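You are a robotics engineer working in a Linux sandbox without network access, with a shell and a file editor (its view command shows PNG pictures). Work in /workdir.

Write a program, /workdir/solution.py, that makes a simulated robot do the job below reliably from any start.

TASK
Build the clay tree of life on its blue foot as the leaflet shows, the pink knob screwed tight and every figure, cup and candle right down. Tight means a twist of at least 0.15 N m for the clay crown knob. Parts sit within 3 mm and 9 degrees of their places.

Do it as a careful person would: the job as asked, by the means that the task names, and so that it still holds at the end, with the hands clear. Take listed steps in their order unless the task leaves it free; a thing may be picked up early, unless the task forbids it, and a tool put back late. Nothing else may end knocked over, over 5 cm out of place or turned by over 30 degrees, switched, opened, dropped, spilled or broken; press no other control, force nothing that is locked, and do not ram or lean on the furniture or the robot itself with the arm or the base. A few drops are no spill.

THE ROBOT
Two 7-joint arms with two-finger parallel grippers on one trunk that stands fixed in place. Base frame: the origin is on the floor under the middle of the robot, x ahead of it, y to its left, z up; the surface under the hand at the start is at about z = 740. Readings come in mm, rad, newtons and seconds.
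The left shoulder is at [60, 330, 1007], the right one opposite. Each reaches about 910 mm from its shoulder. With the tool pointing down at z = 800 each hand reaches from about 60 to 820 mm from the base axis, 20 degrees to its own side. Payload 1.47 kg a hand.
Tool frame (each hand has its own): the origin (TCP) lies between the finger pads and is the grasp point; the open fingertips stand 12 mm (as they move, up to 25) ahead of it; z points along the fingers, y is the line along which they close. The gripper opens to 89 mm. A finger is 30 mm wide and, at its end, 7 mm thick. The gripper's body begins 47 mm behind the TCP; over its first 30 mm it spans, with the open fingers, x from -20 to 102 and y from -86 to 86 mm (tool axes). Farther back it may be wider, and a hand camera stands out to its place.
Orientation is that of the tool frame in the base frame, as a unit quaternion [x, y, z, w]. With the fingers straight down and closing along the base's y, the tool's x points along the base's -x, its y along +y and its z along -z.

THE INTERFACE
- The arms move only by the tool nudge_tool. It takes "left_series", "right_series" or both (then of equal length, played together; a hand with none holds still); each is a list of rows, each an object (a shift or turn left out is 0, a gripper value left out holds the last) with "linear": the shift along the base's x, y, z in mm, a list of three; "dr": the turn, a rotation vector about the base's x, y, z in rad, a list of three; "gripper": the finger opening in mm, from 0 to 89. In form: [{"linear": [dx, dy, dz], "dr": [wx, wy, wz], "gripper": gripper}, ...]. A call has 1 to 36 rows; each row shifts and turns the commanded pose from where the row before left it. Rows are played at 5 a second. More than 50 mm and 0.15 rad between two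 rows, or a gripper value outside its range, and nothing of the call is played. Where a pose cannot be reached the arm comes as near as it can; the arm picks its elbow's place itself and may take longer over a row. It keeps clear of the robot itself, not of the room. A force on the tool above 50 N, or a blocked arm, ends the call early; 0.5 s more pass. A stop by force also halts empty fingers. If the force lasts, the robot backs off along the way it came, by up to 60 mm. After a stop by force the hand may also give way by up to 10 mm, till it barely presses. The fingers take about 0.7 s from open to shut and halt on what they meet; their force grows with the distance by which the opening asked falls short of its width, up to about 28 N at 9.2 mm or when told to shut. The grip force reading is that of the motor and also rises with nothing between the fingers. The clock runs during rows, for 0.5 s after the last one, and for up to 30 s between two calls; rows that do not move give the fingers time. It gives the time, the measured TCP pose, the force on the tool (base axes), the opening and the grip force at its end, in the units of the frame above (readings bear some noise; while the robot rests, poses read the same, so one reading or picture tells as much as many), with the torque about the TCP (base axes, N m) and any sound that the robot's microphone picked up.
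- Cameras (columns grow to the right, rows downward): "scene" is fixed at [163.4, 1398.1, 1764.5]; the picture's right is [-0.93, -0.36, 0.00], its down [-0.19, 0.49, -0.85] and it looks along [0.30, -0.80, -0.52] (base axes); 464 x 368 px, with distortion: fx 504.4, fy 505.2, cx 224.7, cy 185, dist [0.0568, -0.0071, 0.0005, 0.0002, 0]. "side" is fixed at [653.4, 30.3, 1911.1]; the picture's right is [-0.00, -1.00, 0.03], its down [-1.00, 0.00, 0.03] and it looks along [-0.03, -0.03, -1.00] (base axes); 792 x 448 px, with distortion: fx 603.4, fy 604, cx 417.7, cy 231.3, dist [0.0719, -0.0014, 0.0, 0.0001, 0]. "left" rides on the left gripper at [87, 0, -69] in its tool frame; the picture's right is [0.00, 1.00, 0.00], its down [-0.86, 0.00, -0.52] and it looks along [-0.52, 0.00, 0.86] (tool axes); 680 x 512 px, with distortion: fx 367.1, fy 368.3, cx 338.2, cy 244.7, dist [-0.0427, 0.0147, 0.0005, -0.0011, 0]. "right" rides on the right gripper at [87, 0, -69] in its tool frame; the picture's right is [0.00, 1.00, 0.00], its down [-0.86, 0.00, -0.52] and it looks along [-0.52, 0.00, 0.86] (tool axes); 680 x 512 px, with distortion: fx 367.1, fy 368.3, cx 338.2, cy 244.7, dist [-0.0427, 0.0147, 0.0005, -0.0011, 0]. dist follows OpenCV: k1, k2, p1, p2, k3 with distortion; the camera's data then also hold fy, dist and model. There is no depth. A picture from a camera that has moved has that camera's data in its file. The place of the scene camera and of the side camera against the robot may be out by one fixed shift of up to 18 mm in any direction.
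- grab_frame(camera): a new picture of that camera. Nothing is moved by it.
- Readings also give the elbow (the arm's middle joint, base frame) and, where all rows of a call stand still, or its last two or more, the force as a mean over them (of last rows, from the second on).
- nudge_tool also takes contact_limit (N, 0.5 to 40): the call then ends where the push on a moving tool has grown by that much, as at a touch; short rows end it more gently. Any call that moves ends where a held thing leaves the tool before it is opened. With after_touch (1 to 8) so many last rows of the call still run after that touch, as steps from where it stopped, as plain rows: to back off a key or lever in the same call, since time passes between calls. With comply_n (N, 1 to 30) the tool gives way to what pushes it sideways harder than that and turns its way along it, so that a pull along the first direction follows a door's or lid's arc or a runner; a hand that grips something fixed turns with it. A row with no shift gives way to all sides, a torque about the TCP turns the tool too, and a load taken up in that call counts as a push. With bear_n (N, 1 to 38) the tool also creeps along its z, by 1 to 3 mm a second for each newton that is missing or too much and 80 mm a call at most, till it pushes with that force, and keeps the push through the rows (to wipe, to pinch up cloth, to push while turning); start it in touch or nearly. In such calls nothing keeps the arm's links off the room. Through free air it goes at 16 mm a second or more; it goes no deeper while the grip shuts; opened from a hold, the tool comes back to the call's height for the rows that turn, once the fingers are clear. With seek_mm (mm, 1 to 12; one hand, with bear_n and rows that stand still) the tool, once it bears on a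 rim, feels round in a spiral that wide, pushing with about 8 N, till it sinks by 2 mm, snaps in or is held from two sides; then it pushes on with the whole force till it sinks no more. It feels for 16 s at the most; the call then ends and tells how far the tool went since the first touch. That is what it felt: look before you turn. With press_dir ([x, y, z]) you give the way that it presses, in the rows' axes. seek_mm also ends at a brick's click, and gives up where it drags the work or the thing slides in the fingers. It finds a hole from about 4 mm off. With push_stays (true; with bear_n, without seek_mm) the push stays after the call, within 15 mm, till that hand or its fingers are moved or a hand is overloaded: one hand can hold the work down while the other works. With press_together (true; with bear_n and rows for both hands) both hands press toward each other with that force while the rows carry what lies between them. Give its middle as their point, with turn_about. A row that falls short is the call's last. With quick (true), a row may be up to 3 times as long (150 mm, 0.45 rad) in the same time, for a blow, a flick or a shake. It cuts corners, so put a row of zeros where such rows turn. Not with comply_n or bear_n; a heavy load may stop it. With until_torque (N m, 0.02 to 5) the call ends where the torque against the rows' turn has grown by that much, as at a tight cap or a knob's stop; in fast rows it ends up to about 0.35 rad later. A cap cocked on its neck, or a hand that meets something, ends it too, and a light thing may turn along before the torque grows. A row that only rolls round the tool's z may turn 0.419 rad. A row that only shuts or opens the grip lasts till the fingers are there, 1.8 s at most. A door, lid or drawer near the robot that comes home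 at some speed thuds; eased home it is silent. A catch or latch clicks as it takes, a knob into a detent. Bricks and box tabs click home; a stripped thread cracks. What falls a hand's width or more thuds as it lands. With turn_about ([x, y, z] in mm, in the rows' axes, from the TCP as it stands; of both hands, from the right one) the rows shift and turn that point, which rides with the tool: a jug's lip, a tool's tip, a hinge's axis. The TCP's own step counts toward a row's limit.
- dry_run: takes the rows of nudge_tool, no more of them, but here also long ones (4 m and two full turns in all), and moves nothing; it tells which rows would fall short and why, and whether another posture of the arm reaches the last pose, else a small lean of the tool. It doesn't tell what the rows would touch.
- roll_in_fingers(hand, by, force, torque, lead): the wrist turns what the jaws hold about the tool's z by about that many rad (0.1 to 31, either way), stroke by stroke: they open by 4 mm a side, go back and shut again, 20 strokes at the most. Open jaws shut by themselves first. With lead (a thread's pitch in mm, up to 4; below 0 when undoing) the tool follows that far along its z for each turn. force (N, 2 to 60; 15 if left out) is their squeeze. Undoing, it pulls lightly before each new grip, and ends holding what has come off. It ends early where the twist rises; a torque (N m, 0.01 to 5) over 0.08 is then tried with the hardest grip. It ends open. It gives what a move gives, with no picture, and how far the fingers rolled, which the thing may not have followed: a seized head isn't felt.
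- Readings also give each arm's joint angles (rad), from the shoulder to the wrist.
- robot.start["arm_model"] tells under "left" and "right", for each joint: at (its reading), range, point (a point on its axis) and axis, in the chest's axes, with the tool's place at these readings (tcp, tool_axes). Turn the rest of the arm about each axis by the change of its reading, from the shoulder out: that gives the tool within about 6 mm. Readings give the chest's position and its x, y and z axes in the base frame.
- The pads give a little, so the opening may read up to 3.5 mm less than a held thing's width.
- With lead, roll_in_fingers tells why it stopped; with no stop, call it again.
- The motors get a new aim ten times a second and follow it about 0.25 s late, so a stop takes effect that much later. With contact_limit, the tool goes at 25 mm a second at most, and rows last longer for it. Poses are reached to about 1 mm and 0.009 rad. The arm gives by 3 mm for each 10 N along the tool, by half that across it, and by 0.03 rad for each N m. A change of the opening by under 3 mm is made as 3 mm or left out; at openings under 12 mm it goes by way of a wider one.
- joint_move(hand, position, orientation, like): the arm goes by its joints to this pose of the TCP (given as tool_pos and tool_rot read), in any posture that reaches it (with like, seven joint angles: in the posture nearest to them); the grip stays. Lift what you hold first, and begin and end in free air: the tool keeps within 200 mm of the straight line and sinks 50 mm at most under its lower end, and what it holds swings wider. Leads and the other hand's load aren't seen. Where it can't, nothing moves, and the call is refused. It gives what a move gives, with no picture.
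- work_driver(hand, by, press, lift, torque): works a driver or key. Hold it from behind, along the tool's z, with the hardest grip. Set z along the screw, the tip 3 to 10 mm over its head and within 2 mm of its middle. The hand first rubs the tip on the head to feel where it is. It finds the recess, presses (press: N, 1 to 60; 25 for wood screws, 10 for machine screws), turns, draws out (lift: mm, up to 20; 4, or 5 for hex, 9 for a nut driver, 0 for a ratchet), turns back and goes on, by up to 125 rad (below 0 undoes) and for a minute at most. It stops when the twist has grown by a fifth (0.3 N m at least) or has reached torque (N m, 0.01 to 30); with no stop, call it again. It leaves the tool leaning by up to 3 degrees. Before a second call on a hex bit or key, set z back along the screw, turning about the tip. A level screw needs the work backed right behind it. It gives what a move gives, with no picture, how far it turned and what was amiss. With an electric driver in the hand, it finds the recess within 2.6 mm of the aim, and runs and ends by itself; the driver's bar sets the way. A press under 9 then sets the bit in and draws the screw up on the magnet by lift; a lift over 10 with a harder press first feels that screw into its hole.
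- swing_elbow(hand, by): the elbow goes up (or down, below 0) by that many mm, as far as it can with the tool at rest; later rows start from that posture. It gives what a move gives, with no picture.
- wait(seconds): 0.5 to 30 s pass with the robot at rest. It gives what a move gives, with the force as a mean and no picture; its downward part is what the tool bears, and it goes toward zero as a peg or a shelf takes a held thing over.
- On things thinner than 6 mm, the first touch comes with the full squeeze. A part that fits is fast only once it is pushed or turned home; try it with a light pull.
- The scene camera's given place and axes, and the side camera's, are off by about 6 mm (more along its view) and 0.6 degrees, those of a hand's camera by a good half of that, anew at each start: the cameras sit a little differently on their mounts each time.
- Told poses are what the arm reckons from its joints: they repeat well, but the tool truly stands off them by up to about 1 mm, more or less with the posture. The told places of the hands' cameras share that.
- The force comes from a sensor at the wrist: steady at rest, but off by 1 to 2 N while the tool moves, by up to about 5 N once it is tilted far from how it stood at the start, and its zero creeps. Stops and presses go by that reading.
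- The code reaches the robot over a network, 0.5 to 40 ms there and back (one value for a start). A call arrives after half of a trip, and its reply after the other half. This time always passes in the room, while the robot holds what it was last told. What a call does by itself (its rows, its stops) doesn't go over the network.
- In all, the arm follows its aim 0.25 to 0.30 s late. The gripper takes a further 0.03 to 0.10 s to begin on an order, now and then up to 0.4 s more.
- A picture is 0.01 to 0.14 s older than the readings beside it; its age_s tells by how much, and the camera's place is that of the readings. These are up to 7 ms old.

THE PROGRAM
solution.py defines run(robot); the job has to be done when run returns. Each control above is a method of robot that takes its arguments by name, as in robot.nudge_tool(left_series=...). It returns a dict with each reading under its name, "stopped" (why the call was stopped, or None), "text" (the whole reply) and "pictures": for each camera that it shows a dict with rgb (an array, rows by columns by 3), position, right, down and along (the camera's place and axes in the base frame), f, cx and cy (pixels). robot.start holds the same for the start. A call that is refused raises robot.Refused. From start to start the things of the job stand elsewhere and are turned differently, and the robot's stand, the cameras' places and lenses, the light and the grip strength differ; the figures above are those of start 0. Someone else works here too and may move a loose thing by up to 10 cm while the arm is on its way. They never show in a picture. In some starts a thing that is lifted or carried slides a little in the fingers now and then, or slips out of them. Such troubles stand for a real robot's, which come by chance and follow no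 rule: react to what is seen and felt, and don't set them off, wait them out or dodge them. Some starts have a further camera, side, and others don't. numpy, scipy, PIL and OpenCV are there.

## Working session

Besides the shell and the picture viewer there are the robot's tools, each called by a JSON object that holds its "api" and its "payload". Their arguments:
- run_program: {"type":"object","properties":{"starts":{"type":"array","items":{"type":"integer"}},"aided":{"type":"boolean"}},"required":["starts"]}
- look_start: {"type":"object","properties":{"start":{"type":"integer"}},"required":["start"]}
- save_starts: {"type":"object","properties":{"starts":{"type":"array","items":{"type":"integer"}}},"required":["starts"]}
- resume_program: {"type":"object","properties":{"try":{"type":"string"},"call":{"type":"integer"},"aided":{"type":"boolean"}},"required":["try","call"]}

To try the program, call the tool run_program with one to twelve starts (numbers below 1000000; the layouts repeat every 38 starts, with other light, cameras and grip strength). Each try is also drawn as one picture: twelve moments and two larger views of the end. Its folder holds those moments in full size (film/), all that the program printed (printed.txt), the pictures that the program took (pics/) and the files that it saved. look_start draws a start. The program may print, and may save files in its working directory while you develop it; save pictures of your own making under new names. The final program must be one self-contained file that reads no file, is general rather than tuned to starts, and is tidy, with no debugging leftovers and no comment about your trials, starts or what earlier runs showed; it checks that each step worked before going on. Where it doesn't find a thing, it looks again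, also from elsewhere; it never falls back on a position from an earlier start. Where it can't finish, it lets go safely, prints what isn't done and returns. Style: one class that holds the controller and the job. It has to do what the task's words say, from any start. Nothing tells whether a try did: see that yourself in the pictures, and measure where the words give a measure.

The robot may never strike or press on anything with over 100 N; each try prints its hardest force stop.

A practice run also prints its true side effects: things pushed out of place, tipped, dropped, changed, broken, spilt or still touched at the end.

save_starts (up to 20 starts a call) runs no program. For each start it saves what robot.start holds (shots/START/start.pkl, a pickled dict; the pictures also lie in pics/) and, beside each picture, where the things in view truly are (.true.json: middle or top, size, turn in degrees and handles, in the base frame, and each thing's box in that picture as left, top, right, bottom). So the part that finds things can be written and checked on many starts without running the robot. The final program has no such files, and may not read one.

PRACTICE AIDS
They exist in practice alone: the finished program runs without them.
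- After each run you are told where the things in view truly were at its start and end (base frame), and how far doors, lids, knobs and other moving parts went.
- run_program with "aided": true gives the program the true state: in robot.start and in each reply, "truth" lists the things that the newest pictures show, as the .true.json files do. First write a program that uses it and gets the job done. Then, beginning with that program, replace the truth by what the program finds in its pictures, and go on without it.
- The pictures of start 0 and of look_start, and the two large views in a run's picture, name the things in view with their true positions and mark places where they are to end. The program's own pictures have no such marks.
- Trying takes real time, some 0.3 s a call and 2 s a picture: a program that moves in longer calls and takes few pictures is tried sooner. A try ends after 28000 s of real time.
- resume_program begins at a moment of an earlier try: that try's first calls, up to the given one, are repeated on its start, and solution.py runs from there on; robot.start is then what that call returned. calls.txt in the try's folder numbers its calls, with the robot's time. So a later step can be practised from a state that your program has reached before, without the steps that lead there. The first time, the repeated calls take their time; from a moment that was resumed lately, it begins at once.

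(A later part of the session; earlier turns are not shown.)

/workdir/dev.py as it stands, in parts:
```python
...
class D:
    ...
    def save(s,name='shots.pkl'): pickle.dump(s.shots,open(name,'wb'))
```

View /workdir/tmp/a.png

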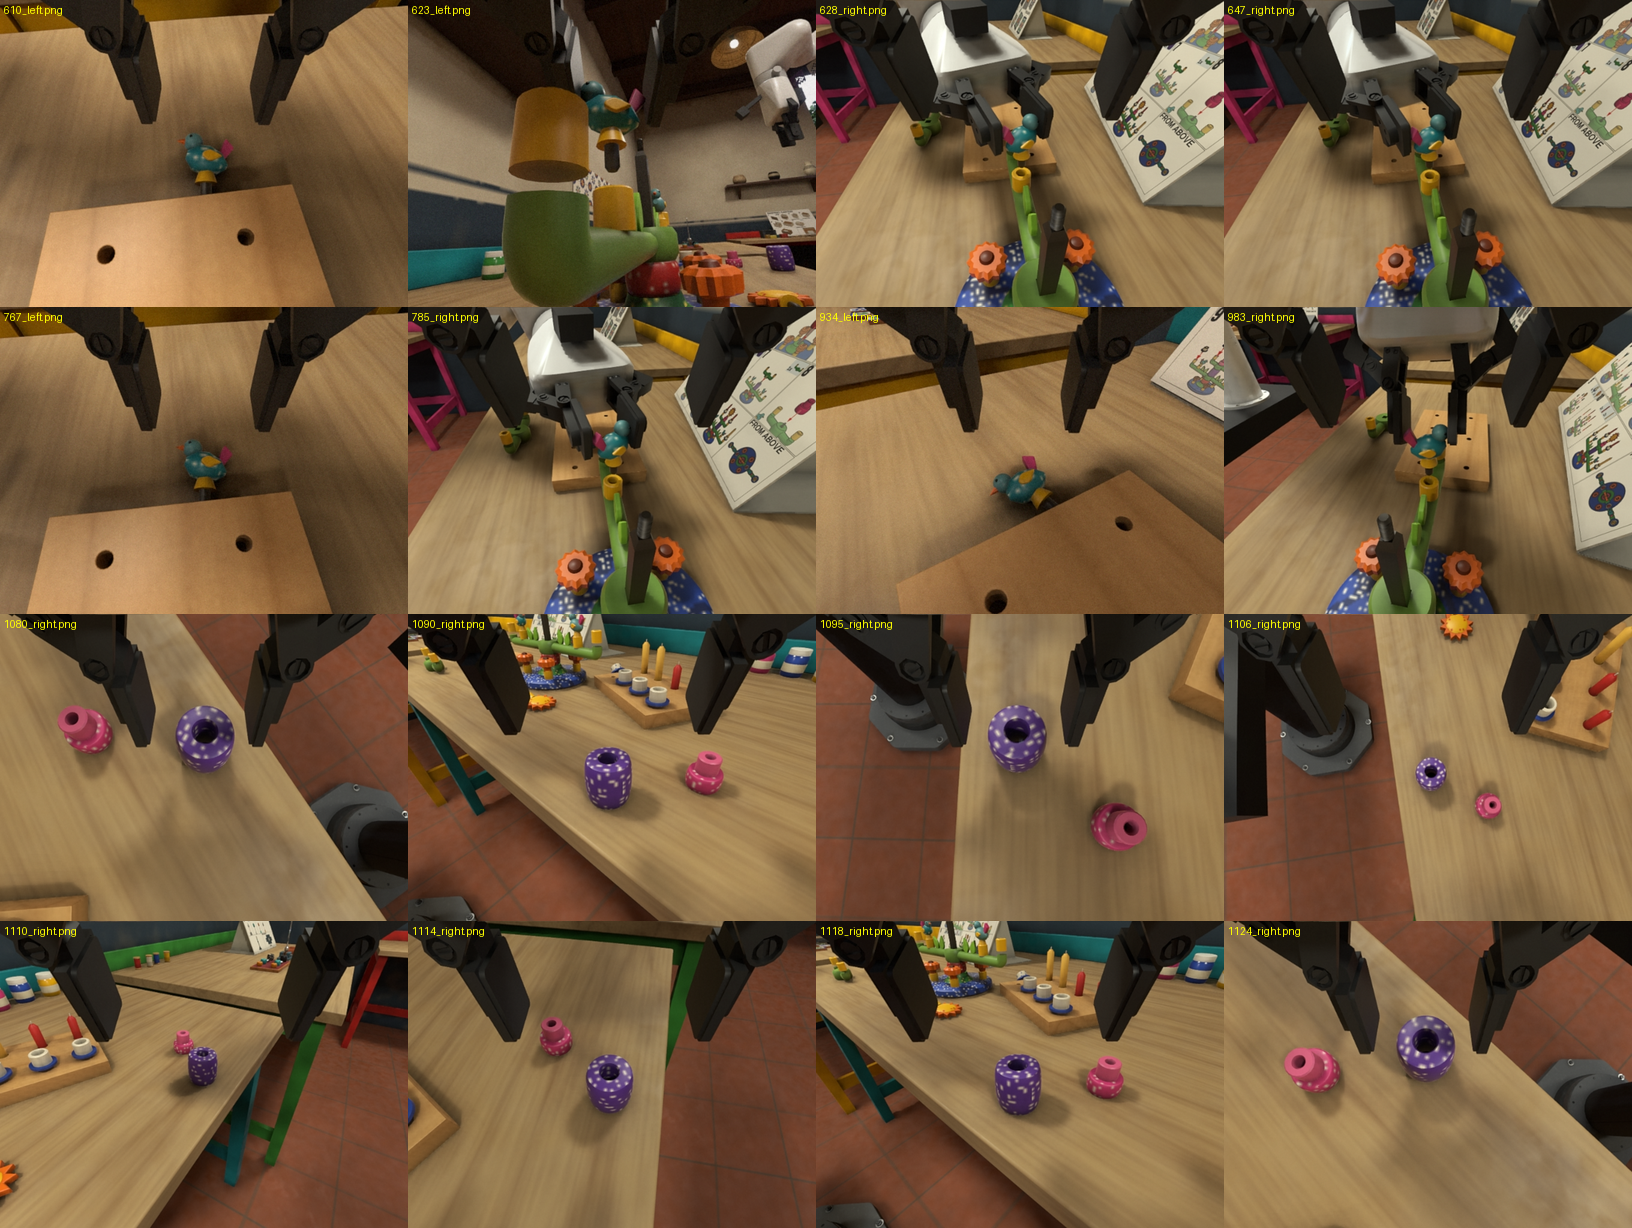

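```bash
cd /workdir && python3 - <<'EOF'
import glob
from PIL import Image, ImageDraw
fs=sorted(glob.glob('runs/033_start106/pics/*.png'),key=lambda p:int(p.split('/')[-1].split('_')[0]))
fs=[f for f in fs if 110<int(f.split('/')[-1].split('_')[0])<420][:36]
W,H=300,226
sheet=Image.new('RGB',(6*W,6*H))
for i,f in enumerate(fs):
    im=Image.open(f).convert('RGB').rotate(180).crop((100,50,580,411)).resize((W,H),Image.LANCZOS)
    ImageDraw.Draw(im).text((4,4),f.split('/')[-1],fill=(255,255,0)); sheet.paste(im,(W*(i%6),H*(i//6)))
sheet.save('tmp/a.png')
EOF
grep -n -B9 "^PRINT far right\|^PRINT .*marigold" runs/030_start68/log.txt | cut -c1-170 | head -40
```

```text
13-  lower left 0.2 off [0.2 0.1] 8:[ 1.3  0.1 -0.3] 0:[-0.4 -0.3  0.9] 0:[-1.7 -1.1  3.8]
14- seated far left marigold d [ 0.2  0.3 -0.2] rot0.7 e0.87 c0.67 a825 
15-== m216 call 94 t149 cpu30 wall137 far right marigold
16- choose left [695.  330.1 752.6] tilt 0
17- examine d [-1.2  0.1  0.6] rot0 e0.93 c0.78 n2
18- plan left w33 pick 10/10 o45 place 10/3 c4.0 
19-  settled 0.6 1.1
20-  shut to 31.3 F [-0.1  0.2  0.8]
21-  hold n1 d [ 0. -0.  0.] r [ 0.1  0.4 -0.6] e0.71 c0.26 True
22:PRINT far right marigold: the marigold can't be set down as it is held
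23-  hold n1 d [ 0.1 -0.3  0.1] r [ 0.  -0.1 -0.1] e0.75 c-0.12 True
24-  lower left -0.1 off [0.7 0.2] 6:[-0.5 -0.2  0.3] 4:[ 0.  -0.4  0.5] -0:[-0.2 -0.6  0.2] -0:[-1.3 -0.8  3.6]
25-== m216 call 136 t216 cpu45 wall201 far right marigold
26- choose left [522.5 357.5 752.6] tilt 0
27-  settled 0.3 1.1
28- examine d [-1.   0.5  0.7] rot0 e0.97 c0.75 n2
29- plan left w33 pick 10/10 o45 place 10/3 c3.9 
30-  settled 0.2 1.1
31-  shut to 31.3 F [-0.6  0.9  3.4]
32:PRINT far right marigold: the marigold can't be set down as it is held
33-  hold n1 d [ 0.2 -0.1  0.2] r [ 0.   0.4 -0.2] e0.93 c0.58 True
34-  lower left -0.3 off [0.8 0. ] -0:[-1.9  0.2  4.3]
35-== m216 call 173 t262 cpu56 wall245 far right marigold
36- choose left [522.2 358.2 753. ] tilt 0
37- examine d [-0.3  0.6  0.4] rot0 e0.87 c0.43 n2
38- plan left w33 pick 10/10 o45 place 10/3 c3.9 
39-  shut to 31.3 F [-0.1  0.6  0.6]
40-  hold n1 d [0.1 0.1 0.1] r [-0.   0.3  0.1] e0.59 c-0.04 True
41:PRINT far right marigold: the marigold can't be set down as it is held
42-  hold n1 d [-0.2 -0.3 -0.2] r [-0.   0.5  0.1] e0.89 c0.56 True
43-  lower left -0.1 off [-0.3  0.9] 17:[-0.4  0.6  0.5] 15:[-0.1  0.6  0. ] 12:[-0.3  0.8 -0.3] 10:[-0.4  0.7 -0.1] 8:[-0.2  0.6 -0.1] 1:[-0.1  0.6 -0.2] -0:[-1.8  0.2  
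44-== m216 call 214 t320 cpu69 wall306 far right marigold
45- choose left [521.5 359.8 753.3] tilt 1
46- examine d [-1.   0.3  0.2] rot0 e0.93 c0.69 n2
47- plan left w33 pick 9/10 o45 place 10/3 c3.9 
48-  shut to 31.3 F [0.2 0.4 0.5]
49-  hold n1 d [-0.  -0.3 -0. ] r [-0.1  0.4  0.5] e0.60 c0.08 True
50:PRINT far right marigold: the marigold can't be set down as it is held
--
68-  hold n1 d [0.  0.3 0.1] r [-0.   0.4  0.1] e0.82 c0.52 True
```

View /workdir/tmp/a.png

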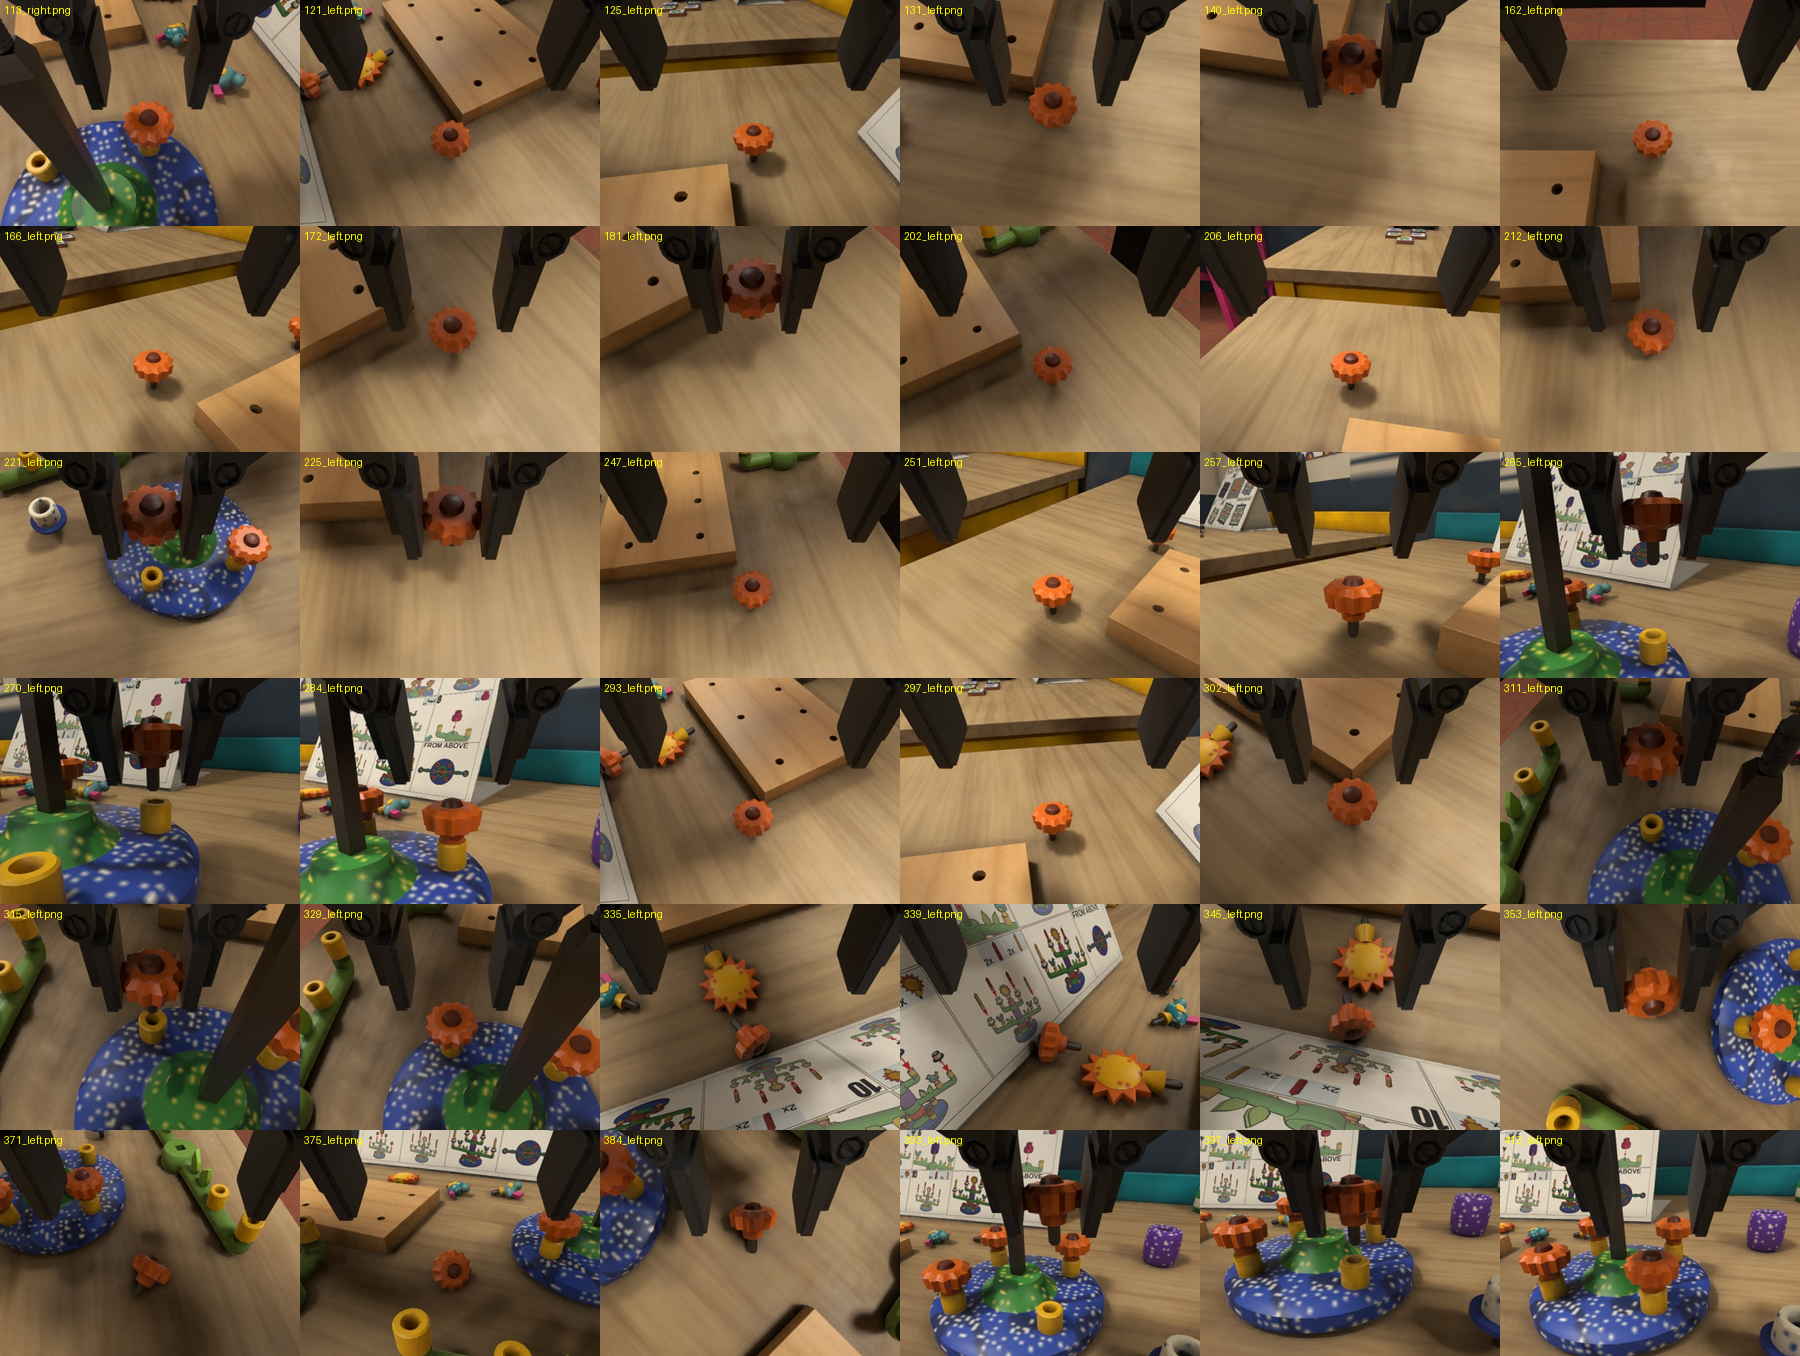

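```bash
cd /workdir && ls -la && cmp solution.py tmp/solution_run031.py && echo same && wc -l src/*.py
```

```text
total 428
drwxr-xr-x   9 agent agent   4096 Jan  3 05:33 .
drwxr-xr-x  22 root  root    4096 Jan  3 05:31 ..
-rwxr-xr-x   1 agent agent    155 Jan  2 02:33 L
-rwxr-xr-x   1 agent agent    753 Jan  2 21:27 S
drwxr-xr-x   2 agent agent   4096 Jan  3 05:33 __pycache__
-rw-r--r--   1 agent agent   3843 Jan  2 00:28 ba.py
-rw-r--r--   1 agent agent    309 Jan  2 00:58 both.sh
-rw-r--r--   1 agent agent    724 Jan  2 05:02 build.py
-rw-r--r--   1 agent agent   2150 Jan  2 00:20 dev.py
-rw-r--r--   1 agent agent   9881 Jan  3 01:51 devjob.py
-rw-r--r--   1 agent agent    391 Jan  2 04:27 ed.py
-rw-r--r--   1 agent agent    691 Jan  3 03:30 ends.py
-rw-r--r--   1 agent agent   3157 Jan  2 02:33 ex.py
-rw-r--r--   1 agent agent   1207 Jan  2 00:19 geo.py
-rw-r--r--   1 agent agent   1243 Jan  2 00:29 kin.py
-rw-r--r--   1 agent agent   1442 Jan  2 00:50 lib.py
drwxr-xr-x   2 agent agent   4096 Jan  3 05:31 pics
-rw-r--r--   1 agent agent    317 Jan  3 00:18 pics.py
drwxr-xr-x 108 agent agent   4096 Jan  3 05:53 runs
-rw-r--r--   1 agent agent   7445 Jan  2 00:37 shapefit.py
-rw-r--r--   1 agent agent    598 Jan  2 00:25 sheet.py
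drwxr-xr-x  42 agent agent   4096 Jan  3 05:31 shots
-rw-r--r--   1 agent agent 116631 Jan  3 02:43 solution.py
drwxr-xr-x   2 agent agent   4096 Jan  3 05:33 src
drwxr-xr-x   3 agent agent   4096 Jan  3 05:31 start0
-rw-r--r--   1 agent agent    743 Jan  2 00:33 t1.py
-rw-r--r--   1 agent agent   1684 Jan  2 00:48 t10.py
-rw-r--r--   1 agent agent   3333 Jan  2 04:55 t11.py
-rw-r--r--   1 agent agent    282 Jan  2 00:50 t12.py
-rw-r--r--   1 agent agent    575 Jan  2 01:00 t13.py
-rw-r--r--   1 agent agent   1121 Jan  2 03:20 t14.py
-rw-r--r--   1 agent agent   1702 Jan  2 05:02 t15.py
-rw-r--r--   1 agent agent    480 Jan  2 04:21 t16.py
-rw-r--r--   1 agent agent   1004 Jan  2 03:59 t17.py
-rw-r--r--   1 agent agent    675 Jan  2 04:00 t18.py
-rw-r--r--   1 agent agent    699 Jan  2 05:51 t19.py
-rw-r--r--   1 agent agent   1135 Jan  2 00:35 t2.py
-rw-r--r--   1 agent agent   1203 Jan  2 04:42 t20.py
-rw-r--r--   1 agent agent    668 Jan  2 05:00 t21.py
-rw-r--r--   1 agent agent   1452 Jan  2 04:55 t22.py
-rw-r--r--   1 agent agent    593 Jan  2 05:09 t23.py
-rw-r--r--   1 agent agent    367 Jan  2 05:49 t24.py
-rw-r--r--   1 agent agent   1060 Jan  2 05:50 t25.py
-rw-r--r--   1 agent agent    475 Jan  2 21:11 t26.py
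-rw-r--r--   1 agent agent    792 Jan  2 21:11 t27.py
-rw-r--r--   1 agent agent   1772 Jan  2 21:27 t28.py
-rw-r--r--   1 agent agent    877 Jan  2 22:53 t29.py
-rw-r--r--   1 agent agent    823 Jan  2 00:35 t3.py
-rw-r--r--   1 agent agent   2669 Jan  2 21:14 t30.py
-rw-r--r--   1 agent agent    737 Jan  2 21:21 t31.py
-rw-r--r--   1 agent agent    833 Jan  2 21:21 t32.py
-rw-r--r--   1 agent agent    698 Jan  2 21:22 t33.py
-rw-r--r--   1 agent agent    939 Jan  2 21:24 t34.py
-rw-r--r--   1 agent agent    799 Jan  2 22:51 t35.py
-rw-r--r--   1 agent agent    816 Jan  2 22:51 t36.py
-rw-r--r--   1 agent agent    442 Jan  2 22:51 t37.py
-rw-r--r--   1 agent agent    657 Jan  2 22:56 t38.py
-rw-r--r--   1 agent agent   1271 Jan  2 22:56 t39.py
-rw-r--r--   1 agent agent   2369 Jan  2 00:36 t4.py
-rw-r--r--   1 agent agent    659 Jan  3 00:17 t40.py
-rw-r--r--   1 agent agent   1314 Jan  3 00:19 t41.py
-rw-r--r--   1 agent agent   1268 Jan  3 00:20 t42.py
-rw-r--r--   1 agent agent    467 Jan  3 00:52 t43.py
-rw-r--r--   1 agent agent    554 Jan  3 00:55 t44.py
-rw-r--r--   1 agent agent    417 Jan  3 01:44 t45.py
-rw-r--r--   1 agent agent    342 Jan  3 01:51 t46.py
-rw-r--r--   1 agent agent   1900 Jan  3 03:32 t47.py
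-rw-r--r--   1 agent agent    631 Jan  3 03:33 t48.py
-rw-r--r--   1 agent agent   1062 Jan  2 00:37 t5.py
-rw-r--r--   1 agent agent   1414 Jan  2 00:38 t6.py
-rw-r--r--   1 agent agent   1329 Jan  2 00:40 t7.py
-rw-r--r--   1 agent agent   2454 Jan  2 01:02 t8.py
-rw-r--r--   1 agent agent    907 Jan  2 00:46 t9.py
drwxr-xr-x   5 agent agent   4096 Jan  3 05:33 tmp
-rw-r--r--   1 agent agent    285 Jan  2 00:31 truth.py
same
    87 src/a_base.py
    56 src/b_solids.py
    48 src/c_palette.py
   170 src/c_shapes.py
   159 src/d_vision.py
   430 src/e_find.py
   210 src/f_arm.py
   291 src/g_grips.py
   880 src/h_job.py
  2331 total
```

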